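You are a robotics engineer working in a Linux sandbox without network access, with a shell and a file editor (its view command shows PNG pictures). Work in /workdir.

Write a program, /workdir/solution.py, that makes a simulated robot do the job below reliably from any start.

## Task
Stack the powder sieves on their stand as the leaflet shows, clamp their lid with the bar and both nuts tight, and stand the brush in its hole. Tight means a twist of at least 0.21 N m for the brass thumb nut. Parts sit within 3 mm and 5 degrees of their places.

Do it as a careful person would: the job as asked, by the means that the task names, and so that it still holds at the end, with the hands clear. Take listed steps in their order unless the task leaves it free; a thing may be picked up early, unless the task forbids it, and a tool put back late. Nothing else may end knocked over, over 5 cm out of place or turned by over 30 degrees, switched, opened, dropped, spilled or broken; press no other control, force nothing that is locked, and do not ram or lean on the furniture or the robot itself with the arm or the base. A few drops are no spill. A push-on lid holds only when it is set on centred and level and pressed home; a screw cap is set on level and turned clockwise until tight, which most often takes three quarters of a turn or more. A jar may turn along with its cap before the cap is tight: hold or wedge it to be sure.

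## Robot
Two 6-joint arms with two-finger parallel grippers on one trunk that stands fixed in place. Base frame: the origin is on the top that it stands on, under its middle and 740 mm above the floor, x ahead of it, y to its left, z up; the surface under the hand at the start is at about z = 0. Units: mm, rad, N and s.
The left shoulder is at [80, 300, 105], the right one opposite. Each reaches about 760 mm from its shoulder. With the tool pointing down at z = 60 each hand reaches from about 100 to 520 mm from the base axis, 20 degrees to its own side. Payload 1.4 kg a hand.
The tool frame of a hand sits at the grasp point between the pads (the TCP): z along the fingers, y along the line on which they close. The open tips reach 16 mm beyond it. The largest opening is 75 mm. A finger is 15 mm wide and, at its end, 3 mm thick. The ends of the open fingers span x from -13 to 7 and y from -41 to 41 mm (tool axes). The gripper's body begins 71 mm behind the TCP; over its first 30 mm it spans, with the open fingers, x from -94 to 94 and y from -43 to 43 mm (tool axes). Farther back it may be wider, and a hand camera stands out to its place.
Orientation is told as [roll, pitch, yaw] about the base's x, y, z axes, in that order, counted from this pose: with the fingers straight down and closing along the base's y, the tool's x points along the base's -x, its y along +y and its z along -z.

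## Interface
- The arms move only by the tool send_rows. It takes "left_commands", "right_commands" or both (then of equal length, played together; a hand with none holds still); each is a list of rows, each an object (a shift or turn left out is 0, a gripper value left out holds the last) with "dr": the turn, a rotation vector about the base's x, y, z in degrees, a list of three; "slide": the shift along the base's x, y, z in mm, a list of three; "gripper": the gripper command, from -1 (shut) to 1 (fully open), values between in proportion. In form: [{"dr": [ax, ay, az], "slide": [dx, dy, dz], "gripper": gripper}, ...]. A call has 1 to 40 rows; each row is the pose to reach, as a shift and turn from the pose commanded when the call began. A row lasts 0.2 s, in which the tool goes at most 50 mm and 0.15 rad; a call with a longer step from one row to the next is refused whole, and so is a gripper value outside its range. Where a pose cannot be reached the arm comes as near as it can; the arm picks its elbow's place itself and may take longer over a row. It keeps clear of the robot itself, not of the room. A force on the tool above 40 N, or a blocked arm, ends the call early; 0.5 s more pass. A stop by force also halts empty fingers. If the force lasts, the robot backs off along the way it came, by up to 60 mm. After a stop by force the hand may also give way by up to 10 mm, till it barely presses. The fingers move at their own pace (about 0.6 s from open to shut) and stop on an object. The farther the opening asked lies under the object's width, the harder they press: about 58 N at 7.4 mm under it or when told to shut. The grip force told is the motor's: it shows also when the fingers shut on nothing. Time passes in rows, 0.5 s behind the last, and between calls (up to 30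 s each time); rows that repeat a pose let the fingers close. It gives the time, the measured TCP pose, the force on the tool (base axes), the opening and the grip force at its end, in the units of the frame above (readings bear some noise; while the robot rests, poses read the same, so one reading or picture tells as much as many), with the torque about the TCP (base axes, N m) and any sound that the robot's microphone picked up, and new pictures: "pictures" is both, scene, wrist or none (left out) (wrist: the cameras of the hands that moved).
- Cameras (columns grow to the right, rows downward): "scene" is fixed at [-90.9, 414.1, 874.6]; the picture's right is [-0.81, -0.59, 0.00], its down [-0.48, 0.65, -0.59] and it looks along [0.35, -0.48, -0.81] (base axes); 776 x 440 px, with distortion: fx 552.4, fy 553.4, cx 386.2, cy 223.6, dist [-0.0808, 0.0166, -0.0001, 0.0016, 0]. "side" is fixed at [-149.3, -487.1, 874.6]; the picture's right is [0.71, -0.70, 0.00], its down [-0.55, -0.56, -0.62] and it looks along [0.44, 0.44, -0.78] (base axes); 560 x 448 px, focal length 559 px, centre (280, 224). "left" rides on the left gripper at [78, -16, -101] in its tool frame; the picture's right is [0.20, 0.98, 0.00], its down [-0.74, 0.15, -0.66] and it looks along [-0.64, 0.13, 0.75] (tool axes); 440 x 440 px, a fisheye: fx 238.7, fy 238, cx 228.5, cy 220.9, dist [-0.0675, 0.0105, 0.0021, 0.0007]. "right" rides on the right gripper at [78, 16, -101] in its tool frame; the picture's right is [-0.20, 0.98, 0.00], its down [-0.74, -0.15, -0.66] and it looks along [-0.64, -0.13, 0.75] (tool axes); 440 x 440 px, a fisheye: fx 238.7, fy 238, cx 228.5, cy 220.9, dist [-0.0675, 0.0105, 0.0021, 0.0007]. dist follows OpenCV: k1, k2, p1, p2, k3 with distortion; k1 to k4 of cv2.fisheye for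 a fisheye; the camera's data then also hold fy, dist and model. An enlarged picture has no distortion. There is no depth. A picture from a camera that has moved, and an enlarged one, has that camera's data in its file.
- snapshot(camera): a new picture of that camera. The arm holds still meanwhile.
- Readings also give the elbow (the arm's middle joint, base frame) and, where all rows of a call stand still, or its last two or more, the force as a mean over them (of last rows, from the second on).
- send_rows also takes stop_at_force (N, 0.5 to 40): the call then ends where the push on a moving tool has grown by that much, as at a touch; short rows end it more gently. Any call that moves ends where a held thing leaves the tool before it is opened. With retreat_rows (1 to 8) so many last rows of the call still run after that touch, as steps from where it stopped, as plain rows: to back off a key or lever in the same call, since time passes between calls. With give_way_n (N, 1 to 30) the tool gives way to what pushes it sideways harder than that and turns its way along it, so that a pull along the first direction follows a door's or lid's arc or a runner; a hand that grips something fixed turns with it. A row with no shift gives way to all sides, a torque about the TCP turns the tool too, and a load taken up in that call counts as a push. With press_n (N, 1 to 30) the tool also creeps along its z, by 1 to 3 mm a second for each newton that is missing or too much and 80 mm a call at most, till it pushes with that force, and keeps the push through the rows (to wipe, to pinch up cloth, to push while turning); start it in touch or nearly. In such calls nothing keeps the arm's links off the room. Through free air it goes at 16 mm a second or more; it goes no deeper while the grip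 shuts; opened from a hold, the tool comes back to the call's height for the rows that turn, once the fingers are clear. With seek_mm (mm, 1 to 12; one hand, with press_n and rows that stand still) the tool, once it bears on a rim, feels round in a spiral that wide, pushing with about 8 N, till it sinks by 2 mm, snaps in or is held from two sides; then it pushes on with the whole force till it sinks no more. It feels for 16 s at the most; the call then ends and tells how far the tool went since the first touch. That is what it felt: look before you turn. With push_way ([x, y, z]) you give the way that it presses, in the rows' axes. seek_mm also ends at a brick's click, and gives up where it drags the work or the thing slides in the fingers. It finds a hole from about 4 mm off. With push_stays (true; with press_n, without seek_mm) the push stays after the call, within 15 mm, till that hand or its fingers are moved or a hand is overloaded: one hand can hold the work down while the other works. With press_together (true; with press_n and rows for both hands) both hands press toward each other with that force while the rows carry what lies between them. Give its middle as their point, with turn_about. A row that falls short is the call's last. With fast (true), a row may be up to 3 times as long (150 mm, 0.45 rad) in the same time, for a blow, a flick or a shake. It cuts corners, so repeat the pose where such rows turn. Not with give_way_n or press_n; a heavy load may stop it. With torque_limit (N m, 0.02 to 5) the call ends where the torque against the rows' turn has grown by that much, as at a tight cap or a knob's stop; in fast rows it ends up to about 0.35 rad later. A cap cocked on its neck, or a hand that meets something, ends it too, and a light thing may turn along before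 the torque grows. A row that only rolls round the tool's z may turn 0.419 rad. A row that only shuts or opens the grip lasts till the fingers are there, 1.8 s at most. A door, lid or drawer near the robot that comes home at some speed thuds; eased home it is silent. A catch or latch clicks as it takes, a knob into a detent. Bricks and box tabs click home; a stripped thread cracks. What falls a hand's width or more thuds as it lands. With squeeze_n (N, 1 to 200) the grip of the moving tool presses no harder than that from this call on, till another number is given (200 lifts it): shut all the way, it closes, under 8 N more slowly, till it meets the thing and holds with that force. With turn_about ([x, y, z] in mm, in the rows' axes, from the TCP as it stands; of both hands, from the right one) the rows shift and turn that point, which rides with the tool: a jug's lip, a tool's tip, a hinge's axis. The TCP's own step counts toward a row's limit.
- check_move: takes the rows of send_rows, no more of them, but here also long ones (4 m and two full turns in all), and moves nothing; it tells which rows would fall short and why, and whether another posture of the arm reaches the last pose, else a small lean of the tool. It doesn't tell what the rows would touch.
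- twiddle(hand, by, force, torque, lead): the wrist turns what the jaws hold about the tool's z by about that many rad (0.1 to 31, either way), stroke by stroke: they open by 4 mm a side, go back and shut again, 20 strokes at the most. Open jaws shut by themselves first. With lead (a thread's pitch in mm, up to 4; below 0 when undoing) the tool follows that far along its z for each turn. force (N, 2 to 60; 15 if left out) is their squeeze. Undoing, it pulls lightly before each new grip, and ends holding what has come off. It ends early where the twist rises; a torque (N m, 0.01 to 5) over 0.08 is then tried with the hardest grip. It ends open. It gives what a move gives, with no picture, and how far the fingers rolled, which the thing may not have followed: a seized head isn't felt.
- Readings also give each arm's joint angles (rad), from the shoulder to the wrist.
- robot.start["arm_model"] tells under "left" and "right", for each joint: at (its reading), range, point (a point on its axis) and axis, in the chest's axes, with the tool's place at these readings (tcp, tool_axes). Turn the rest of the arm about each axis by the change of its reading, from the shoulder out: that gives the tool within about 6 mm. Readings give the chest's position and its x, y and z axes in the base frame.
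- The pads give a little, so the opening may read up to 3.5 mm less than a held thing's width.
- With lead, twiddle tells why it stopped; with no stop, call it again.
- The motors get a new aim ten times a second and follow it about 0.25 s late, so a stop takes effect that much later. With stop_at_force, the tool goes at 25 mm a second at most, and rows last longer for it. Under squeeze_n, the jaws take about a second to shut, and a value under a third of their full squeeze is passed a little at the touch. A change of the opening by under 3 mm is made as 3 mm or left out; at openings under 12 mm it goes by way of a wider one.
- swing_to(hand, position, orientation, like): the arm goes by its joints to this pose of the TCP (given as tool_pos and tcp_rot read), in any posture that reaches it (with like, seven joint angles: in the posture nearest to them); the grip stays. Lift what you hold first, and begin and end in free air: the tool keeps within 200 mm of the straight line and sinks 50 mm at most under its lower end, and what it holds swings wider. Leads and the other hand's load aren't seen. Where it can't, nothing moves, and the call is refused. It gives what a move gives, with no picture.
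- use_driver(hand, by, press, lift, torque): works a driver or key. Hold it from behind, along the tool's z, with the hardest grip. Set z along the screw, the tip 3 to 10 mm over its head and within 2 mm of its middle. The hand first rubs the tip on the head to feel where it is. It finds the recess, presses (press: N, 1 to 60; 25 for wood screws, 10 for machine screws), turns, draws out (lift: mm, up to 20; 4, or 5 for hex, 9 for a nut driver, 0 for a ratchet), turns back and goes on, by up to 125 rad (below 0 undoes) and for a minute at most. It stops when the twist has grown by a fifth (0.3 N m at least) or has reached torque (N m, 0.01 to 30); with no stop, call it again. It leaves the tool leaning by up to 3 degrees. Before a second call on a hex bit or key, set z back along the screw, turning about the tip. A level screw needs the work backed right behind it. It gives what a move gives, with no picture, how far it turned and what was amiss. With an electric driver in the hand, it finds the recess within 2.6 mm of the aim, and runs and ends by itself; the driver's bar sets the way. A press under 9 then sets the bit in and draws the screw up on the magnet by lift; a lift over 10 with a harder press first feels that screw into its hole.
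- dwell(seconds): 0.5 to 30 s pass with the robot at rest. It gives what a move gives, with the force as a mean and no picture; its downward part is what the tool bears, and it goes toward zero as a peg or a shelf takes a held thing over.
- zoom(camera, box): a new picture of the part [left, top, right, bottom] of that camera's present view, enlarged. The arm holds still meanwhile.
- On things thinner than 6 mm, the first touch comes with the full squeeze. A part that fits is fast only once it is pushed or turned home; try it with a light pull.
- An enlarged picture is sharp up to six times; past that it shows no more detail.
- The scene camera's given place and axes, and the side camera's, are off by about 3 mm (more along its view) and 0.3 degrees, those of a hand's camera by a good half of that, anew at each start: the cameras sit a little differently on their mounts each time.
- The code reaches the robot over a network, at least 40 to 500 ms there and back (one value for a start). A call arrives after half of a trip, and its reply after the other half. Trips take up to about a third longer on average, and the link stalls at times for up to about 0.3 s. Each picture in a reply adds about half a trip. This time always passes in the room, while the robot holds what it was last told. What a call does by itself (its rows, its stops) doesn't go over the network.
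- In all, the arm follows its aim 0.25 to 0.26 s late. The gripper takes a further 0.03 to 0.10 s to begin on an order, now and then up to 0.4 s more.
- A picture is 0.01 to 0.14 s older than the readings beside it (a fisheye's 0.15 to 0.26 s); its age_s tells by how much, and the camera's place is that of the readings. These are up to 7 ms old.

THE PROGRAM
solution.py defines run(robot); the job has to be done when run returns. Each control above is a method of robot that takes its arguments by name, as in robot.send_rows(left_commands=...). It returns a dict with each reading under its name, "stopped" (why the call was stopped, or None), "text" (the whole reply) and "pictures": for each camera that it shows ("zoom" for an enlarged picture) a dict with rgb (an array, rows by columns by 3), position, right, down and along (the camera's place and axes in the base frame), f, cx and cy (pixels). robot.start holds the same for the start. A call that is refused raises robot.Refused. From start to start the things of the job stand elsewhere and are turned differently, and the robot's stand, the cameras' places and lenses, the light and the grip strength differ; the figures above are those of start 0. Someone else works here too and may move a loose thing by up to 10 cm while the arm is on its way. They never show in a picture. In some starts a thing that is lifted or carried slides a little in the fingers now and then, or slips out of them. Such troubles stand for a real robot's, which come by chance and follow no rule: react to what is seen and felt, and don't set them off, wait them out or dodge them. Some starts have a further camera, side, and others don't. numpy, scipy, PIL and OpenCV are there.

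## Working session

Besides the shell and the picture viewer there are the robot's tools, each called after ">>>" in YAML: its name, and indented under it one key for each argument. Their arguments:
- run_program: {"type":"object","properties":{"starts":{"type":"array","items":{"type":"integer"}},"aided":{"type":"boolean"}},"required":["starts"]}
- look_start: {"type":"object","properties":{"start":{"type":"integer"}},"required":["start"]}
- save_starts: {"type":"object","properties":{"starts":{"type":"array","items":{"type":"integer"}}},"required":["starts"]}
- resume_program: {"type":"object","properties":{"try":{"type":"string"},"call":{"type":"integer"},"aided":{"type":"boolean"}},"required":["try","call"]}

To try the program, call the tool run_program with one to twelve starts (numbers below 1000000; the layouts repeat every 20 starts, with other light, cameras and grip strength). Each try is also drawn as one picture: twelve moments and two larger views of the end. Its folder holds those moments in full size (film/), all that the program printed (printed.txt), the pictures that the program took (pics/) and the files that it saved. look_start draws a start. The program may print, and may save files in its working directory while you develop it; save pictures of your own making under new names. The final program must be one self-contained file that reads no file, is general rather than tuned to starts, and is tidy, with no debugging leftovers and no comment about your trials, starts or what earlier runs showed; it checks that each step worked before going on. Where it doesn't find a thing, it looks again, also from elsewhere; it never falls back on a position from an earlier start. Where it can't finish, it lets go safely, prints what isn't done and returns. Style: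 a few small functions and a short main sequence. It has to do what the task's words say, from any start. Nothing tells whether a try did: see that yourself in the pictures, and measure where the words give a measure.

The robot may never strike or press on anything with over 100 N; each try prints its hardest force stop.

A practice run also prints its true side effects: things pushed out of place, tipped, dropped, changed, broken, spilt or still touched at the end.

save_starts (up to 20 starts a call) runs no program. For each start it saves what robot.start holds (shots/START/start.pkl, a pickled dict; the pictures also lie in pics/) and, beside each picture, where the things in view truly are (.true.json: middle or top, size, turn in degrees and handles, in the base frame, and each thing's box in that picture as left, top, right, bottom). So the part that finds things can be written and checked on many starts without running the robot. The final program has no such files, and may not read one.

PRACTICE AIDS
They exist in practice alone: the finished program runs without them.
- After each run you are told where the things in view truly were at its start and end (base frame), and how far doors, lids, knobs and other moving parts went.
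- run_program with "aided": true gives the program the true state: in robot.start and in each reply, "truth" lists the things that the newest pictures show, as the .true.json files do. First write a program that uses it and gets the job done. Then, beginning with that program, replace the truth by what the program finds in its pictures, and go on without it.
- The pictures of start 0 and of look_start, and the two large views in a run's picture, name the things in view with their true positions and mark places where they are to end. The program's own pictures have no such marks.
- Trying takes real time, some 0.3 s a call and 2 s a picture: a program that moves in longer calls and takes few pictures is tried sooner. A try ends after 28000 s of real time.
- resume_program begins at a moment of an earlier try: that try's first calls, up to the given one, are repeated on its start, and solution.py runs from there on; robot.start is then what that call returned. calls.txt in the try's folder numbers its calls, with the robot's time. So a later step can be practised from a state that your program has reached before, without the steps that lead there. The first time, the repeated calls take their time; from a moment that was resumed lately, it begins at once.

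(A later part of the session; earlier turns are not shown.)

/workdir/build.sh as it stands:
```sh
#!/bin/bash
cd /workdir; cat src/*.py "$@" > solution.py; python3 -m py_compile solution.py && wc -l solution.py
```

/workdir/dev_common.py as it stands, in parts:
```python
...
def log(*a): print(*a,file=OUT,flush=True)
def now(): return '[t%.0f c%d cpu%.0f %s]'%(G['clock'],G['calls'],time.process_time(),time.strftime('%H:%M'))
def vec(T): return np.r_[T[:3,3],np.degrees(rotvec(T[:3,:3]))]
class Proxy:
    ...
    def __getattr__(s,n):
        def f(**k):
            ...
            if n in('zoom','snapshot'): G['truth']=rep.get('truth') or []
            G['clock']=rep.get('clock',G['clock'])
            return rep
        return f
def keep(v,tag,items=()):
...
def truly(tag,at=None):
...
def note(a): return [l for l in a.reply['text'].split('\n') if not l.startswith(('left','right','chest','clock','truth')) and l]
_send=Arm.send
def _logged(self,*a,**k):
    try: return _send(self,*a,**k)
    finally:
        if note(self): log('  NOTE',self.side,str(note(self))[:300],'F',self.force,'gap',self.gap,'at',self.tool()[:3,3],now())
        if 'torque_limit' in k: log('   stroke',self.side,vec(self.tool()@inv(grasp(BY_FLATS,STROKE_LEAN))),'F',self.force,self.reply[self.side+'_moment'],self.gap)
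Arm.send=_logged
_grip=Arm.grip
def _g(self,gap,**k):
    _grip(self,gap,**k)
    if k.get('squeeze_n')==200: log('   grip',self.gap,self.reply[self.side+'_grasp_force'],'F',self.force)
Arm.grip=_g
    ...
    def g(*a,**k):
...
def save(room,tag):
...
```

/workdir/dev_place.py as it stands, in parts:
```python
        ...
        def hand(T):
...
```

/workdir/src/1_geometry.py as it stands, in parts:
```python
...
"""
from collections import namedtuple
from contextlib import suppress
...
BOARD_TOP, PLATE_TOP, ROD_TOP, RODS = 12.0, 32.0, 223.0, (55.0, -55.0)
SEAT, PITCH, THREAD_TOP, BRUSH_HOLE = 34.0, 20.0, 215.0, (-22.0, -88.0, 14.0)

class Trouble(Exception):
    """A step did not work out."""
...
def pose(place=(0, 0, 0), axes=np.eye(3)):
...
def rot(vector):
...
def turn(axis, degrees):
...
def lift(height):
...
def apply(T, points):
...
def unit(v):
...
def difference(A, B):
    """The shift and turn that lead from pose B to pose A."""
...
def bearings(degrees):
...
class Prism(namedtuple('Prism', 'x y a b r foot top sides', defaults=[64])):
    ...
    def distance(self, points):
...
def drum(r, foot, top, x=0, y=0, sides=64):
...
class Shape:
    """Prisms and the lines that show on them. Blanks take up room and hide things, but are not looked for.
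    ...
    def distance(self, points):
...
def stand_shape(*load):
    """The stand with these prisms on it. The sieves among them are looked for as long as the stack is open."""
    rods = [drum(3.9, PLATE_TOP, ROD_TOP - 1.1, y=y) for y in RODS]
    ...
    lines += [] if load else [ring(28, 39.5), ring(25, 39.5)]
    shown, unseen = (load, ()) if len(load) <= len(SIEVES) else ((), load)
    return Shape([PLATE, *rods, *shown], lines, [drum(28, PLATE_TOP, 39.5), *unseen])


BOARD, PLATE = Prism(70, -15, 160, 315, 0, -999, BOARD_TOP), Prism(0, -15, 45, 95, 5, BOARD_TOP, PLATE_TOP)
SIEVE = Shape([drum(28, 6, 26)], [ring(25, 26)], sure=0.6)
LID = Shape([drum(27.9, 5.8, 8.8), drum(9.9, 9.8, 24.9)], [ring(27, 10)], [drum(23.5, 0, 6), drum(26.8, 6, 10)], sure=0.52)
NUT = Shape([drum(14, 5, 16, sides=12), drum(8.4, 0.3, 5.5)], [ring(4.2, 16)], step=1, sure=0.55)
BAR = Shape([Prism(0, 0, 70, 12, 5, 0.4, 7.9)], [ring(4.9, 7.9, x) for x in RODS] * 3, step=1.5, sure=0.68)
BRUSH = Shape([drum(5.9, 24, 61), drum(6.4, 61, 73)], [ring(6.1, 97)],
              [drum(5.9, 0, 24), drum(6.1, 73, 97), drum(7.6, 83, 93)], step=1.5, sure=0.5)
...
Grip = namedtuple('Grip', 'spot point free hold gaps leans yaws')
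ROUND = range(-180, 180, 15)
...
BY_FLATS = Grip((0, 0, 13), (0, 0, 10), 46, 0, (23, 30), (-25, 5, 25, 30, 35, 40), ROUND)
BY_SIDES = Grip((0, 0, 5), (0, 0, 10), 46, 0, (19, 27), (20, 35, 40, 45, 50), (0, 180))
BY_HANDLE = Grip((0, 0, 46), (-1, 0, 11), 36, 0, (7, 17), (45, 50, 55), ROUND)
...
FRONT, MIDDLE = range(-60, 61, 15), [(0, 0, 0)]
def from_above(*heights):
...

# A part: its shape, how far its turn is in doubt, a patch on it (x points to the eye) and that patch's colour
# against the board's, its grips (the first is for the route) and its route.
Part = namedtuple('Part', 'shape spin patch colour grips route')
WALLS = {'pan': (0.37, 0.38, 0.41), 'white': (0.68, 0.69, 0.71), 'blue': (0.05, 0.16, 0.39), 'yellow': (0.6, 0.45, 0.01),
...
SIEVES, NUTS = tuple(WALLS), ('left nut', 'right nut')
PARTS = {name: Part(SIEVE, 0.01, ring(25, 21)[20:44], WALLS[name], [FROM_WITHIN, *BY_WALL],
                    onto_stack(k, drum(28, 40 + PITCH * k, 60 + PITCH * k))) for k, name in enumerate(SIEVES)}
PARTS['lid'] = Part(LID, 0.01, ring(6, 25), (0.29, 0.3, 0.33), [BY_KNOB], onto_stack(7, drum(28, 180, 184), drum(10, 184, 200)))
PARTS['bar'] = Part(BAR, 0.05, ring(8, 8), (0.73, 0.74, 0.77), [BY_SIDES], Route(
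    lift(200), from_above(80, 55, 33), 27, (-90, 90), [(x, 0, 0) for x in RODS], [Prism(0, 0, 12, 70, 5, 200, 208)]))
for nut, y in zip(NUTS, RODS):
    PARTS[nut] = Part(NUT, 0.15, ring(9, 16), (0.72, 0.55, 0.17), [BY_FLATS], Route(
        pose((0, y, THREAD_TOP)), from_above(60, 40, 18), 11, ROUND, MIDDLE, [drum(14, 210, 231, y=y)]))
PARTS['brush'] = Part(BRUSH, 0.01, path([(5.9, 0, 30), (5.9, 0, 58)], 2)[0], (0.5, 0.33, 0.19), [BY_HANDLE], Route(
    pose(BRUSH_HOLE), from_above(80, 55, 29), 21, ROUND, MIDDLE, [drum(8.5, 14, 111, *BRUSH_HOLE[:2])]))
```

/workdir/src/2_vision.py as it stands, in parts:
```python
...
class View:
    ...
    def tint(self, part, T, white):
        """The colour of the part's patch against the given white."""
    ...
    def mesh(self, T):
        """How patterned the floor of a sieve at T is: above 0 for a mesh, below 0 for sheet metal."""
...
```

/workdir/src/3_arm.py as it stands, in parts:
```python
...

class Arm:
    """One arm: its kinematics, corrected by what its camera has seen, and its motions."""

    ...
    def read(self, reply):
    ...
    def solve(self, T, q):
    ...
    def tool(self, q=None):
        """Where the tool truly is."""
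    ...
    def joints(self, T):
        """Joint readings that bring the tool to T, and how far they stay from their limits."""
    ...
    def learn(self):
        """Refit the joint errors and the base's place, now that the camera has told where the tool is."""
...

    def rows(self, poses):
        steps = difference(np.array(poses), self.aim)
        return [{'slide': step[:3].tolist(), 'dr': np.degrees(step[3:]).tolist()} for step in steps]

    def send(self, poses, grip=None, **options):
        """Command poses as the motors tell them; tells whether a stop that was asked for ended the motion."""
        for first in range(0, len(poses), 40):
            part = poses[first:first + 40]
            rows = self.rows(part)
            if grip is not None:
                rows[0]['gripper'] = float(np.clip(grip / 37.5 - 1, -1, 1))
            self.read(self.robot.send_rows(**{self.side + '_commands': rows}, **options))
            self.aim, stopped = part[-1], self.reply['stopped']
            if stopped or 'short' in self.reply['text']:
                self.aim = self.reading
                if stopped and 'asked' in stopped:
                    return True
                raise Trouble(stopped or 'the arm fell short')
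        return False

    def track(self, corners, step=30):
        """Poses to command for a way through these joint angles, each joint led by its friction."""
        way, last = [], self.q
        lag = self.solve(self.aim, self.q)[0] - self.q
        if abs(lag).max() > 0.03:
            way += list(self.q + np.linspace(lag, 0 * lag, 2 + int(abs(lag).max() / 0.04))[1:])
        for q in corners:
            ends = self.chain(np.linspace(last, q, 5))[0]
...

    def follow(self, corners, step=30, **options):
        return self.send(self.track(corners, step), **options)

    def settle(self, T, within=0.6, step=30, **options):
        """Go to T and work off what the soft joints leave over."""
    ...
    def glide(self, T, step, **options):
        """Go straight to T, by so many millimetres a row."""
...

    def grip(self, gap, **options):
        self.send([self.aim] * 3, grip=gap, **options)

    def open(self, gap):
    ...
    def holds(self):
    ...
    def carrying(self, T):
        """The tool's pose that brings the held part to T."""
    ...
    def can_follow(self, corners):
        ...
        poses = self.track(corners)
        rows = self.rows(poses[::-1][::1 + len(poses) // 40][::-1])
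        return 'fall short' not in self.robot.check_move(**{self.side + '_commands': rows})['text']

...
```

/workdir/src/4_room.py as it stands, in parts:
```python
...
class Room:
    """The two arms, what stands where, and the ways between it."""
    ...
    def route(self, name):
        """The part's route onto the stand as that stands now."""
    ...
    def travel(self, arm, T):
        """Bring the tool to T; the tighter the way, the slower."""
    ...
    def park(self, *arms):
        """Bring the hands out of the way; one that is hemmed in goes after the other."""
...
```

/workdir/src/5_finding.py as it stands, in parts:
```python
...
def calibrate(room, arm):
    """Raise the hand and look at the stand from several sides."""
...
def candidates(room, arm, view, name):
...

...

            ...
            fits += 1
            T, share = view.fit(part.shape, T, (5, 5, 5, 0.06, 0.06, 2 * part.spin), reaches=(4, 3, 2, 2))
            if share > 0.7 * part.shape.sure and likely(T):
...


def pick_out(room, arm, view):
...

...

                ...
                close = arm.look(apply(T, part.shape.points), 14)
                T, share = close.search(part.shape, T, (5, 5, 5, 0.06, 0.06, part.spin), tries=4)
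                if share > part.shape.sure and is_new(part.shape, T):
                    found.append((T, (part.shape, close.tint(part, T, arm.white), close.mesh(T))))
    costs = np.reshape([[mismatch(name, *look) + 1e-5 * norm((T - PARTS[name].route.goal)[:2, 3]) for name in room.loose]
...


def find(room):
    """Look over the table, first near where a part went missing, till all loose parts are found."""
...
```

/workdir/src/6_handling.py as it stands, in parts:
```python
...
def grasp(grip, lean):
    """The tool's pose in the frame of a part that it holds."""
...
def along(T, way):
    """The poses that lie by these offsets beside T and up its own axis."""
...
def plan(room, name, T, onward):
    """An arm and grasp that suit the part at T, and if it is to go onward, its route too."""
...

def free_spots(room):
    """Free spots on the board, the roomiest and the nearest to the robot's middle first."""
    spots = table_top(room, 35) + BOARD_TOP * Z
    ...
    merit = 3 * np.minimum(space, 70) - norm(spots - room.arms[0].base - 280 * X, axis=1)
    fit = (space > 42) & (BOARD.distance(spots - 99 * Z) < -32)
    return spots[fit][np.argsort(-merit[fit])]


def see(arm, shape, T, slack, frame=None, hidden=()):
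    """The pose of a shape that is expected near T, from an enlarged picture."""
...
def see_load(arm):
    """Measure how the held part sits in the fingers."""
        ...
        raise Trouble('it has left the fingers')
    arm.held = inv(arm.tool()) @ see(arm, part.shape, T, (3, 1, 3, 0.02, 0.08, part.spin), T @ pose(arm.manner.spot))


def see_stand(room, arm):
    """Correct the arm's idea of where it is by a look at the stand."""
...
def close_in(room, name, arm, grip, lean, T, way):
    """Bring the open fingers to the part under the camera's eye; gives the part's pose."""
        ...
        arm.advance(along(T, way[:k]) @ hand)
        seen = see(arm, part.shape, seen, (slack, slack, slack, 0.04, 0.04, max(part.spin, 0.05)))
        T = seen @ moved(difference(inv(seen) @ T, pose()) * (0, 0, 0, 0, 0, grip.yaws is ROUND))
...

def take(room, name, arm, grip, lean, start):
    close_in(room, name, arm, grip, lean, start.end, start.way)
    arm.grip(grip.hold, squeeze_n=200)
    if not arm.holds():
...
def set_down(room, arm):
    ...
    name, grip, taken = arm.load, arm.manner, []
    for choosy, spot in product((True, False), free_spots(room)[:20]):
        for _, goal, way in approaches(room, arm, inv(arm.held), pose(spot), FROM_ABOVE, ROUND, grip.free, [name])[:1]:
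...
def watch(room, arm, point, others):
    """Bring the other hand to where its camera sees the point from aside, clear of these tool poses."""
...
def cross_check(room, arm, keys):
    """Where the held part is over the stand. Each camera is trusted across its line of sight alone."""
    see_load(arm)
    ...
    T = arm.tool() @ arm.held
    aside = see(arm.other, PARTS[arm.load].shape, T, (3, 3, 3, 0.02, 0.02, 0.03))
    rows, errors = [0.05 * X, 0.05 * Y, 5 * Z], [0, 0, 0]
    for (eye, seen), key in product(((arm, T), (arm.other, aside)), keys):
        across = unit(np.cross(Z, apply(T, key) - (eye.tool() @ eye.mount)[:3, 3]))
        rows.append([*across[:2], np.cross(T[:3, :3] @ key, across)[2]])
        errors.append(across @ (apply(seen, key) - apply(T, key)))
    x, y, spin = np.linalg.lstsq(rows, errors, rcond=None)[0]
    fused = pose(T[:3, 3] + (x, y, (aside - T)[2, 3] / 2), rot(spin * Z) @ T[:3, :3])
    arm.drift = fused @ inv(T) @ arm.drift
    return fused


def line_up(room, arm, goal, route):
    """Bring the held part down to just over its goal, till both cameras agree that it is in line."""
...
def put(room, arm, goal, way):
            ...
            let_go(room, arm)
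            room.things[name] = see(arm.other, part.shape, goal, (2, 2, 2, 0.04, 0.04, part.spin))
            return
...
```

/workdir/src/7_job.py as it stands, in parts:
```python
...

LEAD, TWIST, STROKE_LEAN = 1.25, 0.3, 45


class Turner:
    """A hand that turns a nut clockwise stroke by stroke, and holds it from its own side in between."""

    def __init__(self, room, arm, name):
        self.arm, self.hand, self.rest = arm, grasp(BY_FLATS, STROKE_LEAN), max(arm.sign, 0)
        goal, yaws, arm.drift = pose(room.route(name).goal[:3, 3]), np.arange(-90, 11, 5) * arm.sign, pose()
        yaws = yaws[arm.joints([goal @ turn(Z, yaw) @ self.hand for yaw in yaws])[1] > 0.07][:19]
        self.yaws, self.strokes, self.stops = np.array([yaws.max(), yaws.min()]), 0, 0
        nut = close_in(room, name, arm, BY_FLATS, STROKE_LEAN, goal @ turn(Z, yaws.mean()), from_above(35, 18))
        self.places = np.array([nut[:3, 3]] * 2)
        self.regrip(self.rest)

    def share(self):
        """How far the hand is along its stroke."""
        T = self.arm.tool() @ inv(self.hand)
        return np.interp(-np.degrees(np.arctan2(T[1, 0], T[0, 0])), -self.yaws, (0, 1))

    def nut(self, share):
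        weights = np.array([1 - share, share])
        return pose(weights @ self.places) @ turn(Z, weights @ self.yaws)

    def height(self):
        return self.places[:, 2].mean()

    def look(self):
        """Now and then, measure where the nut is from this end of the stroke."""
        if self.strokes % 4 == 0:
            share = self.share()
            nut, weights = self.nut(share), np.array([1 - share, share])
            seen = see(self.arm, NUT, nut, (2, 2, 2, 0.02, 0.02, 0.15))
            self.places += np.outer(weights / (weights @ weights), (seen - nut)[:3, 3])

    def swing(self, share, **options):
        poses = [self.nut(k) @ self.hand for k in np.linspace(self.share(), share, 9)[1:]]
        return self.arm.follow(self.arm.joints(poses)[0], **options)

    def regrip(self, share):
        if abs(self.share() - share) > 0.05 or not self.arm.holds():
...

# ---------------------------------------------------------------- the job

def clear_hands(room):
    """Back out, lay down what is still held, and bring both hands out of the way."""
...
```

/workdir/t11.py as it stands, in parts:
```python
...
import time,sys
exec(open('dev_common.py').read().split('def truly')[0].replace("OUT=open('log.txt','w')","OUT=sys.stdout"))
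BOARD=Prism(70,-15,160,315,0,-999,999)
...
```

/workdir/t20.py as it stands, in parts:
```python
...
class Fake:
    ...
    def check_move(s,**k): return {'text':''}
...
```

View /workdir/v/a.png

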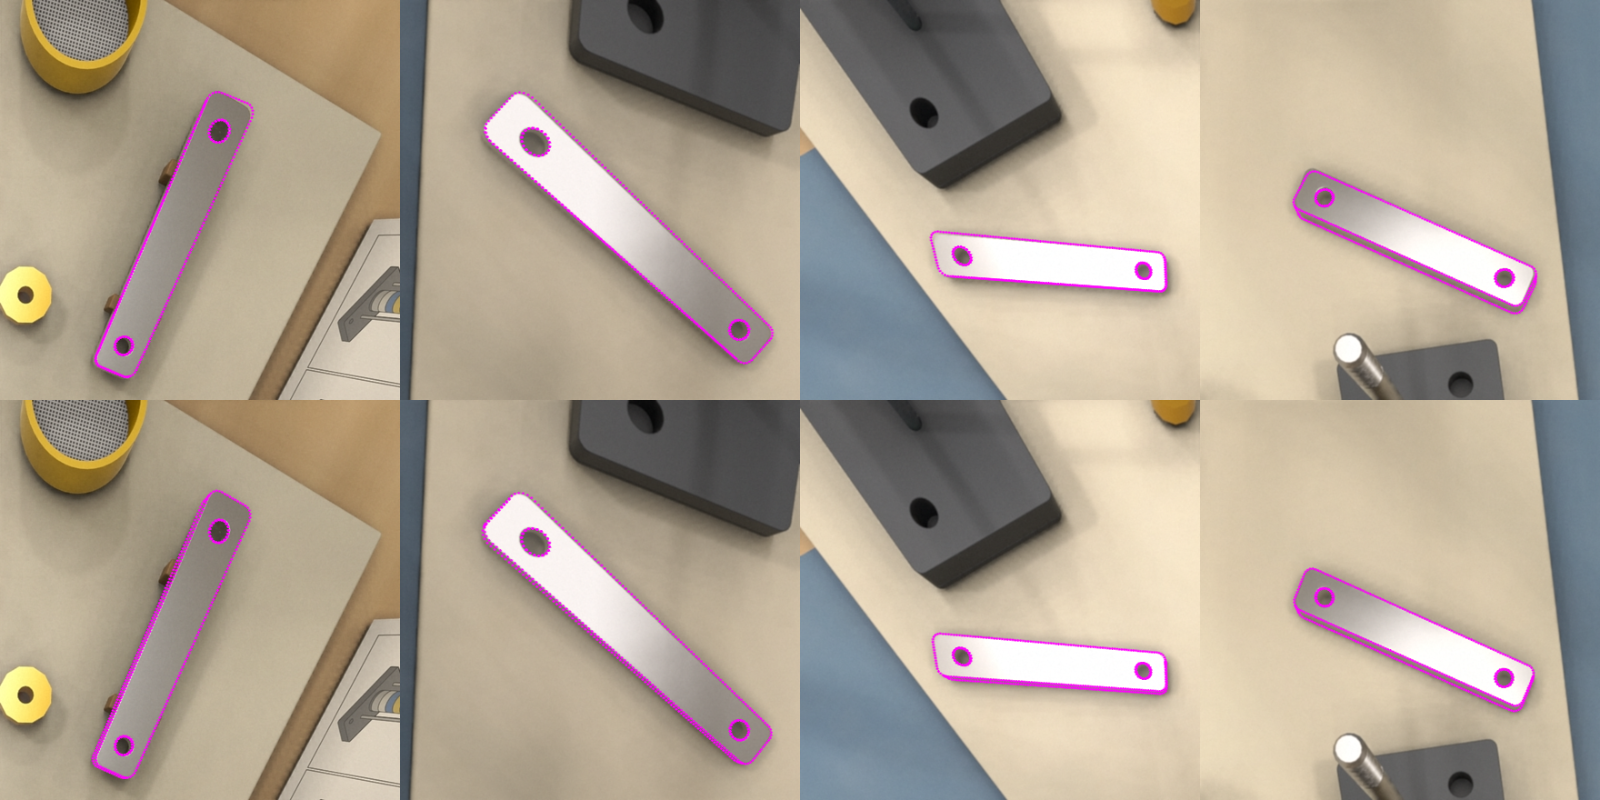

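```bash
cd /workdir
python3 - <<'EOF'
def edit(p,*pairs):
    s=open(p).read()
    for a,b in pairs:
        assert s.count(a)==1,(p,a,s.count(a)); s=s.replace(a,b)
    open(p,'w').write(s)
edit('src/1_geometry.py',
("(-22.0, -88.0, 14.0)","(-22.0, -88.0, 18.0)"),
('''"""The stand with these prisms on it. The sieves among them are looked for as long as the stack is open."""''','''"""The stand with these prisms on it."""'''),
('''    shown, unseen = (load, ()) if len(load) <= len(SIEVES) else ((), load)
    return Shape([PLATE, *rods, *shown], lines, [drum(28, PLATE_TOP, 39.5), *unseen])''','''    return Shape([PLATE, *rods], lines, [drum(28, PLATE_TOP, 39.5), *load])'''),
("BY_SIDES = Grip((0, 0, 5), (0, 0, 10), 46, 0, (19, 27), (20, 35, 40, 45, 50), (0, 180))","BY_SIDES = Grip((0, 0, 8.5), (0, 0, 10), 46, 0, (19, 27), (20, 35, 40, 45), (0, 180))"),
("# A part: its shape, how far its turn is in doubt, a patch","# A part: its shape, how far its turns are in doubt, a patch"),
("'shape spin patch colour grips route'","'shape sway patch colour grips route'"),
("Part(SIEVE, 0.01,","Part(SIEVE, (0.06, 0.06, 0.01),"),
("Part(LID, 0.01,","Part(LID, (0.06, 0.06, 0.01),"),
("Part(BAR, 0.05,","Part(BAR, (0.01, 0.04, 0.05),"),
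("Part(NUT, 0.15,","Part(NUT, (0.05, 0.05, 0.15),"),
("Part(BRUSH, 0.01,","Part(BRUSH, (0.04, 0.04, 0.01),"),
("from_above(80, 55, 33), 27,","from_above(70, 42, 33), 27,"),
("from_above(80, 55, 29), 21, ROUND, MIDDLE, [drum(8.5, 14, 111,","from_above(76, 51, 25), 18, ROUND, from_above(0, 70), [drum(8.5, 18, 115,"),
("sure=0.68","sure=0.66"),
)
edit('src/3_arm.py',
('''class Arm:
''','''def command(motions, grip=None, **options):
    """Send each arm its poses as the motors tell them; tells whether a stop that was asked for ended the motion."""
    count = max(map(len, motions.values()))
    for first in range(0, count, 25):
        parts = {arm: (poses + poses[-1:] * count)[first:min(first + 25, count)] for arm, poses in motions.items()}
        reply = next(iter(parts)).robot.send_rows(**ChainMap(*(arm.rows(parts[arm], grip) for arm in parts)), **options)
        cut_short = reply['stopped'] or 'short' in reply['text'] and 'the arm fell short'
        for arm, poses in parts.items():
            arm.read(reply)
            arm.aim = arm.reading if cut_short else poses[-1]
        if cut_short and 'asked' not in cut_short:
            raise Trouble(cut_short)
        if cut_short:
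            return True
    return False


class Arm:
'''),
('''    def rows(self, poses):
        steps = difference(np.array(poses), self.aim)
        return [{'slide': step[:3].tolist(), 'dr': np.degrees(step[3:]).tolist()} for step in steps]

    def send(self, poses, grip=None, **options):
        """Command poses as the motors tell them; tells whether a stop that was asked for ended the motion."""
        for first in range(0, len(poses), 40):
            part = poses[first:first + 40]
            rows = self.rows(part)
            if grip is not None:
                rows[0]['gripper'] = float(np.clip(grip / 37.5 - 1, -1, 1))
            self.read(self.robot.send_rows(**{self.side + '_commands': rows}, **options))
            self.aim, stopped = part[-1], self.reply['stopped']
            if stopped or 'short' in self.reply['text']:
                self.aim = self.reading
                if stopped and 'asked' in stopped:
                    return True
                raise Trouble(stopped or 'the arm fell short')
        return False
''','''    def rows(self, poses, grip=None):
        """This arm's commands for these poses; a turn of more than half round is counted on."""
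        rows, last = [], np.zeros(3)
        for shift, spin in difference(np.array(poses), self.aim).reshape(-1, 2, 3):
            last = min(spin, spin - 2 * np.pi * unit(spin), key=lambda spin: norm(spin - last))
            rows.append({'slide': shift.tolist(), 'dr': np.degrees(last).tolist()})
        if grip is not None:
            rows[0]['gripper'] = grip / 37.5 - 1
        return {self.side + '_commands': rows}
'''),
('''        lag = self.solve(self.aim, self.q)[0] - self.q
        if abs(lag).max() > 0.03:
            way += list(self.q + np.linspace(lag, 0 * lag, 2 + int(abs(lag).max() / 0.04))[1:])
''','''        lag = self.solve(self.aim, self.q)[0] - self.q - self.bias
        if norm(lag) > 0.025:
            way += list(self.q + self.bias + np.linspace(lag, 0 * lag, 2 + int(norm(lag) / 0.05))[1:])
'''),
("return self.send(self.track(corners, step), **options)","return command({self: self.track(corners, step)}, **options)"),
('''    def grip(self, gap, **options):
        self.send([self.aim] * 3, grip=gap, **options)''','''    def grip(self, gap):
        command({self: [self.aim] * 3}, gap)'''),
('''        rows = self.rows(poses[::-1][::1 + len(poses) // 40][::-1])
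        return 'fall short' not in self.robot.check_move(**{self.side + '_commands': rows})['text']''',
'''        return 'fall short' not in self.robot.check_move(**self.rows(poses[::-1][::1 + len(poses) // 40][::-1]))['text']'''),
)
edit('src/1_geometry.py',("from collections import namedtuple","from collections import ChainMap, namedtuple"))
edit('src/5_finding.py',
("(5, 5, 5, 0.06, 0.06, 2 * part.spin), reaches","(5, 5, 5, *np.multiply(part.sway, (1, 1, 2))), reaches"),
("(5, 5, 5, 0.06, 0.06, part.spin), tries=4)","(5, 5, 5, *part.sway), tries=4)"),
('''                    found.append((T, (part.shape, close.tint(part, T, arm.white), close.mesh(T))))''',
'''                    sunk = max(-BOARD.distance(apply(T, part.shape.points)).min(), 0)
                    found.append((lift(sunk) @ T, (part.shape, close.tint(part, T, arm.white), close.mesh(T))))'''),
)
edit('src/6_handling.py',
('''def free_spots(room):
    """Free spots on the board, the roomiest and the nearest to the robot's middle first."""''','''def free_spots(room, name):
    """Spots on the board with room for the part, the roomiest and the nearest to the robot's middle first."""'''),
("fit = (space > 42) & (BOARD","fit = (space > max(42, 12 + PARTS[name].shape.points[:, 0].max())) & (BOARD"),
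("free_spots(room)[:20]","free_spots(room, name)[:20]"),
("(3, 1, 3, 0.02, 0.08, part.spin)","(3, 1, 3, 0.02, *part.sway[1:])"),
("(slack, slack, slack, 0.04, 0.04, max(part.spin, 0.05))","(slack, slack, slack, *part.sway)"),
("arm.grip(grip.hold, squeeze_n=200)","arm.grip(grip.hold)"),
("(2, 2, 2, 0.04, 0.04, part.spin)","(2, 2, 2, *part.sway)"),
('''    """Where the held part is over the stand. Each camera is trusted across its line of sight alone."""''','''    """Measure where the held part is over the stand. Each camera is trusted across its line of sight alone."""'''),
('''    aside = see(arm.other, PARTS[arm.load].shape, T, (3, 3, 3, 0.02, 0.02, 0.03))
    rows, errors = [0.05 * X, 0.05 * Y, 5 * Z], [0, 0, 0]
    for (eye, seen), key in product(((arm, T), (arm.other, aside)), keys):
        across = unit(np.cross(Z, apply(T, key) - (eye.tool() @ eye.mount)[:3, 3]))
        rows.append([*across[:2], np.cross(T[:3, :3] @ key, across)[2]])
        errors.append(across @ (apply(seen, key) - apply(T, key)))
    x, y, spin = np.linalg.lstsq(rows, errors, rcond=None)[0]
    fused = pose(T[:3, 3] + (x, y, (aside - T)[2, 3] / 2), rot(spin * Z) @ T[:3, :3])
    arm.drift = fused @ inv(T) @ arm.drift
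    return fused
''','''    aside = see(arm.other, PARTS[arm.load].shape, T, (3, 3, 3, 0.02, 0.04, 0.03))
    rows, errors = list(np.diag(np.repeat([0.05, 5], 3))), [0] * 6
    for (eye, seen), key in product(((arm, T), (arm.other, aside)), keys):
        ray = unit(apply(T, key) - (eye.tool() @ eye.mount)[:3, 3])
        level = unit(np.cross(Z, ray))
        for across in (level, 0.3 * np.cross(ray, level)):
            rows.append([*across, *np.cross(T[:3, :3] @ key, across)])
            errors.append(across @ (apply(seen, key) - apply(T, key)))
    shift, spin = np.linalg.lstsq(rows, errors, rcond=None)[0].reshape(2, 3)
    fused = pose(T[:3, 3] + shift, rot(spin) @ T[:3, :3])
    arm.held = inv(arm.tool()) @ fused
    return fused
'''),
)
s=open('src/7_job.py').read()
a=s.index('LEAD, TWIST'); b=s.index('# ---------------------------------------------------------------- the job')
s=s[:a]+'''LEAD, TWIST, STROKE_LEAN = 1.25, 0.3, 45


class Turner:
    """A hand at a nut. Its stroke runs clockwise from share 0 to 1, and it knows the nut's place from both ends."""

    def __init__(self, room, arm, name):
        self.arm, self.hand, self.rest = arm, grasp(BY_FLATS, STROKE_LEAN), max(arm.sign, 0)
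        goal, yaws, arm.drift = pose(room.route(name).goal[:3, 3]), np.arange(-90, 11, 5) * arm.sign, pose()
        yaws = yaws[arm.joints([goal @ turn(Z, yaw) @ self.hand for yaw in yaws])[1] > 0.07][:19]
        self.yaws = np.array([yaws.max(), yaws.min()])
        nut = close_in(room, name, arm, BY_FLATS, STROKE_LEAN, goal @ turn(Z, yaws.mean()), from_above(35, 18))
        self.places = np.array([nut[:3, 3]] * 2)

    def share(self):
        T = self.arm.tool() @ inv(self.hand)
        return np.interp(-np.degrees(np.arctan2(T[1, 0], T[0, 0])), -self.yaws, (0, 1))

    def nut(self, share):
        weights = np.array([1 - share, share])
        return pose(weights @ self.places) @ turn(Z, weights @ self.yaws)

    def height(self):
        return self.places[:, 2].mean()

    def look(self):
        share = self.share()
        nut, weights = self.nut(share), np.array([1 - share, share])
        seen = see(self.arm, NUT, nut, (2, 2, 2, 0.02, 0.02, 0.15))
        self.places += np.outer(weights / (weights @ weights), (seen - nut)[:3, 3])

    def arc(self, share):
        """Poses to command for a swing round the nut."""
        shares = np.linspace(self.share(), share, 2 + int(7.9 * abs(share - self.share())))[1:]
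        return self.arm.track(self.arm.joints([self.nut(k) @ self.hand for k in shares])[0])


def swing_open(shares, look):
    """Open the fingers and bring each hand to its share, if need be with a look at the nut before and after."""
    command({turner.arm: [turner.arm.aim] for turner in shares}, BY_FLATS.free)
    for turner in filter(lambda _: look, shares):
        turner.look()
    command({turner.arm: turner.arc(share) for turner, share in shares.items()})
    for turner, share in shares.items():
        if look:
            turner.look()
        if norm((turner.nut(share) @ turner.hand - turner.arm.tool())[:3, 3]) > 2:
            turner.arm.settle(turner.nut(share) @ turner.hand, 1.5)


def stroke(turners, turning, look):
    """These hands turn their nuts while any other holds the stand by its own; tells whether the twist stopped them."""
    swing_open({turner: 0 if turner in turning else turner.rest for turner in turners}, look)
    command({turner.arm: [turner.arm.aim] for turner in turners}, 0)
    if not all(turner.arm.holds() for turner in turners):
        raise Trouble('the grip missed the nut')
    stopped = command({turner.arm: turner.arc(1) for turner in turning}, torque_limit=TWIST)
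    for turner in turning:
        turner.places[:, 2] -= LEAD * turner.share() * np.ptp(turner.yaws) / 360
    return stopped and np.mean([turner.height() for turner in turners]) < CLAMPED + 2


def tighten(room, _):
    """Run both nuts down together, so that the bar stays level, then by turns till each has twice stopped the hand."""
    turners, stops = [Turner(room, arm, name) for arm, name in zip(room.arms, NUTS)], 0
    for count in range(45):
        highest = max(turner.height() for turner in turners)
        if stroke(turners, [turner for turner in turners if turner.height() > highest - 1.5], count % 4 == 0):
            break
    for count in range(14):
        if stops < 4:
            stops = (stops + 1) * stroke(turners, [turners[count % 2]], count % 3 == 0)
    swing_open(dict.fromkeys(turners, 0.5), False)
    clear_hands(room)
    return stops == 4


'''+s[b:]
open('src/7_job.py','w').write(s)
edit('src/1_geometry.py',("SEAT, PITCH, THREAD_TOP, BRUSH_HOLE = 34.0, 20.0, 215.0,","SEAT, PITCH, THREAD_TOP, CLAMPED, BRUSH_HOLE = 34.0, 20.0, 215.0, 208.0,"))
edit('dev_common.py',
('''_send=Arm.send
def _logged(self,*a,**k):
    try: return _send(self,*a,**k)
    finally:
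        if note(self): log('  NOTE',self.side,str(note(self))[:300],'F',self.force,'gap',self.gap,'at',self.tool()[:3,3],now())
        if 'torque_limit' in k: log('   stroke',self.side,vec(self.tool()@inv(grasp(BY_FLATS,STROKE_LEAN))),'F',self.force,self.reply[self.side+'_moment'],self.gap)
Arm.send=_logged
''','''_command=command
def command(motions,*a,**k):
    try: return _command(motions,*a,**k)
    finally:
        self=next(iter(motions))
        if note(self): log('  NOTE',self.side,str(note(self))[:400].replace('the commanded pose','cp').replace('the force on the tool changed by as much as was asked; cp now lies on the row\\'s line, as far along as the tool got','touch'),'F',self.force,'gap',self.gap,'at',self.tool()[:3,3],now())
        if 'torque_limit' in k: log('   stroke',*['%s %s F%s M%.2f %.1f |'%(a.side[0],vec(a.tool()@inv(grasp(BY_FLATS,STROKE_LEAN)))[[0,1,2,5]],a.force,a.reply[a.side+'_moment'][2],a.gap) for a in motions],now())
        if G['clock']>G.get('limit',2800): raise SystemError('watchdog')
'''),
('''def _g(self,gap,**k):
    _grip(self,gap,**k)
    if k.get('squeeze_n')==200: log(''','''def _g(self,gap):
    _grip(self,gap)
    if self.manner and gap==self.manner.hold: log('''),
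("            G['clock']=rep.get('clock',G['clock'])\n","            G['clock']=rep.get('clock',G['clock'])\n            if n=='check_move' and 'fall short' in rep['text']: log('  short:',rep['text'][:170])\n"),
)
edit('t20.py',("free_spots(room)[:20]","free_spots(room,name)[:20]"))
EOF
(python3 t20.py 0 1 2 3 4 5 6 7 8 9 > /tmp/a.txt &  python3 t20.py 10 11 12 13 14 15 16 17 18 19 > /tmp/b.txt; wait); cat /tmp/a.txt /tmp/b.txt | sed -e 's/<[0-9,]*>//g' | cut -c1-230
```

```text
Still running in the background as job /tmp/bash_jobs.1000/5e5ae78be1db (pid 6804).
```

```bash
cat /tmp/a.txt /tmp/b.txt | sed -e 's/<[0-9,]*>//g' | cut -c1-230; uptime
```

```text
0 [230. -75.]  pan:l35 white:l5 blue:r5 yello:l20 green:r12 red:r12 black:r20 lid:r25 bar:l35 left :r30 right:r35 brush:r55 107s
1 [280. -75.]  pan:l35 white:r20 blue:r5 yello:l20 green:r12 red:r12 black:r20 lid:l30 bar:l40 left :r35 right:r35 brush:r55~15 86s
2 [280.  25.]  pan:r35 white:l5 blue:r5 yello:l5 green:r20 red:l20 black:r20 lid:RELAY0(r-20,0)r25 bar:l35 left :l30 right:l35 brush:r55 69s
3 [280. -25.]  pan:l35 white:l5 blue:r12 yello:l12 green:r12 red:l20 black:l20 lid:l35 bar:l35 left :r35 right:r30 brush:r55 70s
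4 [280.  25.]  pan:l35 white:RELAY0(l-30,-26)r5 blue:r5 yello:l5 green:r20 red:l20 black:l20 lid:r25 bar:l35 left :l30 right:l35 brush:r55 85s
5 [280.  75.]  pan:r35 white:l5 blue:r28 yello:l5 green:l20 red:RELAY0(l-30,-26)l20 black:l20 lid:l25 bar:l40 left :l35 right:r35 brush:r55 83s
6 [230. 125.]  pan:r35 white:l5 blue:r35 yello:l5 green:l20 red:l20 black:l20 lid:l25 bar:l45 left :l40 right:l35 brush:r55~15 76s
10 [280.  25.]  pan:r35 white:l5 blue:r5 yello:l5 green:l20 red:l20 black:l20 lid:r25 bar:l35 left :l30 right:r35 brush:r55 79s
11 [280. -75.]  pan:l35 white:r5 blue:r20 yello:l20 green:r12 red:r20 black:r20 lid:l45 bar:l40 left :r35 right:r35 brush:r55 97s
12 [280. 125.]  pan:r35 white:l5 blue:r28 yello:l12 green:l12 red:RELAY0(l-15,-26)l12 black:l20 lid:l25 bar:l45 left :l35 right:l30 brush:r55 80s
13 [280.  75.]  pan:r35 white:l5 blue:r20 yello:l5 green:l12 red:l12 black:l20 lid:l25 bar:l40 left :l35 right:r35 brush:r55~15 68s
14 [280. -75.]  pan:r35 white:r5 blue:r5 yello:l20 green:r12 red:l20 black:r20 lid:r45 bar:l40 left :r35 right:r35 brush:r55 58s
15 [280. -75.]  pan:l35 white:r5 blue:r20 yello:l20 green:r12 red:r12 black:r20 lid:r25 bar:l40 left :r35 right:r35 brush:r55 75s
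16 [280. -75.]  pan:l35 white:r5 blue:r12 yello:l20 green:r12 red:r20 black:r20 lid:r25 bar:l40 left :r35 right:r35 brush:r55 62s
 01:48:56 up  7:15,  0 users,  load average: 2.00, 1.76, 0.99
```

```bash
cd /workdir && sleep 120; tail -qn3 /tmp/a.txt /tmp/b.txt | sed -e 's/<[0-9,]*>//g' | cut -c1-230; cat > dev_x.py <<'EOF'

def spiral(arm,goal,press):
    met=(arm.tool()@arm.held-goal)[2,3]
    poses=[arm.carrying(goal@pose((*2.2*k*bearings([1080*k])[0],met-press*(0.5+k/2)))) for k in np.linspace(0,1,24)]
    arm.follow(arm.joints(poses)[0],10)
def height(arm): return (arm.tool()@arm.held)[2,3]
def truth_now(arm,tag):
    arm.look(apply(arm.tool()@arm.held,NUT.points),60); log('   >>',tag,'z %.1f'%height(arm),truly('nut',(0,55,220)),truly('stand'),'F',arm.force,now())
def _run(robot):
    room=Room(robot); G['room']=room
    for arm in room.arms: calibrate(room,arm)
    find(room); room.park(*room.arms); name='left nut'
    c=plan(room,name,room.things[name],True); take(room,name,*c[:-1]); arm,goal,way=c.arm,c.goal.end,c.goal.way; route=room.route(name)
    room.travel(arm, arm.carrying(along(goal, way)[0]))
    watch(room, arm, goal[:3, 3] + route.hover * Z, arm.carrying(along(goal, [*way, (0, 0, 0)])))
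    see_load(arm)
    for eye in room.arms: see_stand(room, eye); eye.learn()
    save(room,'hover'); k=0
    for trial in range(12):
        line_up(room,arm,goal,route)
        off=pose((*(1.5*(trial>1)*bearings([trial*137])[0]),0)); g=off@goal
        arm.settle(arm.carrying(g@lift(11)),0.6,6)
        arm.glide(arm.carrying(g@lift(-1.5)),2,stop_at_force=10); truth_now(arm,'plain %s'%off[:2,3])
        if height(arm)>219:
            if k%3<2:
                spiral(arm,g,(3,6)[k%3]); truth_now(arm,'spiral%d'%(k%3)); arm.glide(arm.carrying(g@lift(-1.5)),2,stop_at_force=10); truth_now(arm,'  then')
            else:
                r=robot.send_rows(**arm.rows([arm.aim]*3),press_n=5,seek_mm=3,push_way=[0,0,-1]); arm.read(r); log('   SEEK',note(arm),r['stopped']); arm.aim=arm.reading; truth_now(arm,'seek')
            k+=1
        arm.glide(arm.carrying(goal@lift(18)),4)
EOF
./build.sh dev_common.py dev_x.py
```

```text
5 [280.  75.]  pan:r35 white:l5 blue:r28 yello:l5 green:l20 red:RELAY0(l-30,-26)l20 black:l20 lid:l25 bar:l40 left :l35 right:r35 brush:r55 83s
6 [230. 125.]  pan:r35 white:l5 blue:r35 yello:l5 green:l20 red:l20 black:l20 lid:l25 bar:l45 left :l40 right:l35 brush:r55~15 76s
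7 [280. -75.]  pan:r35 white:r12 blue:r12 yello:l20 green:r12 red:r12 black:r20 lid:RELAY0(r-30,0)r25 bar:l40 left :r35 right:r35 brush:r55 77s
16 [280. -75.]  pan:l35 white:r5 blue:r12 yello:l20 green:r12 red:r20 black:r20 lid:r25 bar:l40 left :r35 right:r35 brush:r55 62s
17 [280.  25.]  pan:r35 white:r28 blue:r5 yello:l5 green:r20 red:l20 black:l20 lid:l25 bar:l35 left :l30 right:r35 brush:r55 68s
18 [280.  25.]  pan:r35 white:l5 blue:r5 yello:l20 green:r20 red:r20 black:l20 lid:r25 bar:l35 left :l30 right:r35 brush:r55 72s
1392 solution.py
```

>>> run_program:
  starts: [4,7,1,13]
  aided: true

```text
start 4: the program ran to its end; ended at 581 s after 481 calls; force stops 0; side effects: ss nut1 is still touched; picture: runs/032_start4/film.png
truly, at the start (base frame, mm): steel sieve pan middle [180.0, -223.0, 22.0], turned 68.0 degrees; white powder sieve middle [167.0, 292.0, 19.0], turned -178.0 degrees; blue powder sieve middle [333.0, -320.0, 20.0], turned 114.0 degrees; yellow powder sieve middle [346.0, 286.0, 25.0], turned 39.0 degrees; green powder sieve middle [353.0, -196.0, 25.0], turned -113.0 degrees; red powder sieve middle [160.0, -22.0, 13.0], turned 31.0 degrees; black powder sieve middle [340.0, 180.0, 25.0], turned -90.0 degrees; sieve lid middle [188.0, -317.0, 21.0], turned 161.0 degrees; clamp bar middle [420.0, 220.0, 28.0], turned -90.0 degrees; sieve brush middle [417.0, -260.0, 61.0], turned -94.0 degrees; brass thumb nut middle [466.0, 1.0, 20.0], turned -47.0 degrees; brass thumb nut middle [436.0, 111.0, 20.0], turned -154.0 degrees; cream work board middle [350.0, 10.0, 17.0], turned -90.0 degrees; sieve stand middle [280.0, 10.0, 117.0], turned -90.0 degrees; divider middle [315.0, -600.0, 34.0], turned 0.0 degrees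; slotted block middle [315.0, -600.0, 10.0], turned 0.0 degrees
truly, at the end (base frame, mm): steel sieve pan middle [180.0, -223.0, 22.0], turned 68.0 degrees; white powder sieve middle [167.0, 292.0, 19.0], turned -178.0 degrees; blue powder sieve middle [333.0, -321.0, 20.0], turned 114.0 degrees; yellow powder sieve middle [346.0, 286.0, 25.0], turned 39.0 degrees; green powder sieve middle [353.0, -196.0, 25.0], turned -113.0 degrees; red powder sieve middle [160.0, -22.0, 13.0], turned 31.0 degrees; black powder sieve middle [340.0, 180.0, 25.0], turned -90.0 degrees; sieve lid middle [188.0, -318.0, 21.0], turned 161.0 degrees; clamp bar middle [420.0, 220.0, 28.0], turned -90.0 degrees; sieve brush middle [417.0, -260.0, 61.0], turned -94.0 degrees; brass thumb nut middle [466.0, 1.0, 20.0], turned -47.0 degrees; brass thumb nut middle [281.0, 79.0, 247.0], turned -120.0 degrees; sieve stand middle [280.0, 10.0, 117.0], turned -90.0 degrees; cream work board middle [350.0, 10.0, 17.0], turned -90.0 degrees; leaflet middle [630.0, -11.0, 133.0], turned -91.0 degrees

start 7: the program ran to its end; ended at 300 s after 227 calls; force stops 0; side effects: ss nut0 is still touched; picture: runs/032_start7/film.png
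truly, at the start (base frame, mm): steel sieve pan middle [294.0, -338.0, 25.0], turned 0.0 degrees; white powder sieve middle [154.0, 149.0, 13.0], turned -31.0 degrees; blue powder sieve middle [440.0, -421.0, 20.0], turned 112.0 degrees; yellow powder sieve middle [336.0, 210.0, 25.0], turned 139.0 degrees; green powder sieve middle [340.0, -260.0, 25.0], turned -90.0 degrees; red powder sieve middle [244.0, 109.0, 25.0], turned 15.0 degrees; black powder sieve middle [426.0, -7.0, 25.0], turned -33.0 degrees; sieve lid middle [163.0, -299.0, 16.0], turned -50.0 degrees; clamp bar middle [420.0, 120.0, 28.0], turned -90.0 degrees; sieve brush middle [420.0, -358.0, 61.0], turned -90.0 degrees; brass thumb nut middle [468.0, -119.0, 20.0], turned -83.0 degrees; brass thumb nut middle [362.0, -178.0, 20.0], turned -109.0 degrees; cream work board middle [350.0, -90.0, 17.0], turned -90.0 degrees; sieve stand middle [280.0, -90.0, 117.0], turned -90.0 degrees; leaflet middle [634.0, -93.0, 133.0], turned -90.0 degrees; folded grey t-shirt middle [397.0, 683.0, 31.0], turned 1.0 degrees
truly, at the end (base frame, mm): steel sieve pan middle [294.0, -338.0, 25.0], turned 0.0 degrees; white powder sieve middle [154.0, 149.0, 13.0], turned -31.0 degrees; blue powder sieve middle [440.0, -421.0, 20.0], turned 112.0 degrees; yellow powder sieve middle [336.0, 210.0, 25.0], turned 139.0 degrees; green powder sieve middle [340.0, -260.0, 25.0], turned -90.0 degrees; red powder sieve middle [244.0, 109.0, 25.0], turned 15.0 degrees; black powder sieve middle [426.0, -7.0, 25.0], turned -33.0 degrees; sieve lid middle [163.0, -299.0, 16.0], turned -50.0 degrees; clamp bar middle [420.0, 120.0, 28.0], turned -90.0 degrees; sieve brush middle [420.0, -358.0, 61.0], turned -90.0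 degrees; brass thumb nut middle [259.0, -36.0, 240.0], turned -99.0 degrees; brass thumb nut middle [362.0, -178.0, 20.0], turned -109.0 degrees; sieve stand middle [268.0, -92.0, 127.0], turned -81.0 degrees; cream work board middle [350.0, -90.0, 17.0], turned -90.0 degrees; leaflet middle [634.0, -93.0, 133.0], turned -90.0 degrees
CRASH n
    arm.glide(arm.carrying(goal@lift(18)),4)
    ~~~~~~~~~^^^^^^^^^^^^^^^^^^^^^^^^^^^^^^^
  File "solution.py", line 565, in glide
    raise Trouble('out of reach')
<run_path>.Trouble: out of reach

start 1: the program ran to its end; ended at 606 s after 493 calls; force stops 0; side effects: ss nut0 is still touched; picture: runs/032_start1/film.png
truly, at the start (base frame, mm): steel sieve pan middle [164.0, -121.0, 16.0], turned -26.0 degrees; white powder sieve middle [243.0, 194.0, 25.0], turned -38.0 degrees; blue powder sieve middle [340.0, -350.0, 25.0], turned -90.0 degrees; yellow powder sieve middle [325.0, 144.0, 25.0], turned -177.0 degrees; green powder sieve middle [355.0, -247.0, 25.0], turned 95.0 degrees; red powder sieve middle [151.0, 83.0, 13.0], turned 30.0 degrees; black powder sieve middle [388.0, -40.0, 25.0], turned 0.0 degrees; sieve lid middle [155.0, -215.0, 13.0], turned -130.0 degrees; clamp bar middle [420.0, 120.0, 28.0], turned -90.0 degrees; sieve brush middle [420.0, -358.0, 61.0], turned -90.0 degrees; brass thumb nut middle [412.0, -140.0, 20.0], turned -149.0 degrees; brass thumb nut middle [420.0, -295.0, 20.0], turned -90.0 degrees; cream work board middle [350.0, -90.0, 17.0], turned -90.0 degrees; sieve stand middle [280.0, -90.0, 117.0], turned -90.0 degrees; leaflet middle [622.0, -90.0, 133.0], turned -90.0 degrees; folded grey t-shirt middle [397.0, 683.0, 31.0], turned 1.0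 degrees
truly, at the end (base frame, mm): steel sieve pan middle [164.0, -121.0, 16.0], turned -26.0 degrees; white powder sieve middle [243.0, 194.0, 25.0], turned -38.0 degrees; blue powder sieve middle [340.0, -350.0, 25.0], turned -90.0 degrees; yellow powder sieve middle [325.0, 144.0, 25.0], turned -177.0 degrees; green powder sieve middle [355.0, -247.0, 25.0], turned 95.0 degrees; red powder sieve middle [151.0, 83.0, 13.0], turned 30.0 degrees; black powder sieve middle [388.0, -40.0, 25.0], turned 0.0 degrees; sieve lid middle [155.0, -215.0, 13.0], turned -130.0 degrees; clamp bar middle [420.0, 120.0, 28.0], turned -90.0 degrees; sieve brush middle [420.0, -358.0, 61.0], turned -90.0 degrees; brass thumb nut middle [279.0, -19.0, 243.0], turned -45.0 degrees; brass thumb nut middle [420.0, -295.0, 20.0], turned -90.0 degrees; sieve stand middle [279.0, -90.0, 117.0], turned -90.0 degrees; cream work board middle [350.0, -90.0, 17.0], turned -90.0 degrees; leaflet middle [622.0, -90.0, 133.0], turned -90.0 degrees

start 13: the program ran to its end; ended at 312 s after 224 calls; force stops 0; side effects: ss nut1 is still touched; picture: runs/032_start13/film.png
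truly, at the start (base frame, mm): steel sieve pan middle [166.0, -113.0, 19.0], turned 39.0 degrees; white powder sieve middle [157.0, 56.0, 13.0], turned -148.0 degrees; blue powder sieve middle [331.0, -220.0, 25.0], turned -24.0 degrees; yellow powder sieve middle [317.0, 382.0, 23.0], turned -73.0 degrees; green powder sieve middle [439.0, 54.0, 25.0], turned 151.0 degrees; red powder sieve middle [205.0, 348.0, 25.0], turned -90.0 degrees; black powder sieve middle [340.0, 230.0, 25.0], turned -90.0 degrees; sieve lid middle [282.0, -93.0, 25.0], turned -55.0 degrees; clamp bar middle [420.0, 270.0, 28.0], turned -90.0 degrees; sieve brush middle [420.0, -208.0, 61.0], turned -90.0 degrees; brass thumb nut middle [363.0, -42.0, 20.0], turned -171.0 degrees; brass thumb nut middle [415.0, -27.0, 20.0], turned 141.0 degrees; cream work board middle [350.0, 60.0, 17.0], turned -90.0 degrees; sieve stand middle [280.0, 60.0, 117.0], turned -90.0 degrees; divider middle [315.0, -550.0, 34.0], turned 0.0 degrees; slotted block middle [315.0, -550.0, 10.0], turned 0.0 degrees
truly, at the end (base frame, mm): steel sieve pan middle [166.0, -113.0, 19.0], turned 39.0 degrees; white powder sieve middle [157.0, 56.0, 13.0], turned -148.0 degrees; blue powder sieve middle [331.0, -220.0, 25.0], turned -24.0 degrees; yellow powder sieve middle [317.0, 382.0, 23.0], turned -73.0 degrees; green powder sieve middle [439.0, 54.0, 25.0], turned 151.0 degrees; red powder sieve middle [205.0, 348.0, 25.0], turned -90.0 degrees; black powder sieve middle [340.0, 230.0, 25.0], turned -90.0 degrees; sieve lid middle [282.0, -93.0, 25.0], turned -55.0 degrees; clamp bar middle [420.0, 270.0, 28.0], turned -90.0 degrees; sieve brush middle [420.0, -208.0, 61.0], turned -90.0 degrees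; brass thumb nut middle [363.0, -42.0, 20.0], turned -172.0 degrees; brass thumb nut middle [275.0, 138.0, 235.0], turned 131.0 degrees; sieve stand middle [275.0, 77.0, 124.0], turned -89.0 degrees; cream work board middle [350.0, 60.0, 17.0], turned -90.0 degrees; leaflet middle [630.0, 85.0, 133.0], turned -89.0 degrees
CRASH rm.load].shape, T, (3, 3, 3, 0.02, 0.04, 0.03))
  File "solution.py", line 969, in see
    raise Trouble('a part is not where it was expected')
<run_path>.Trouble: a part is not where it was expected
```

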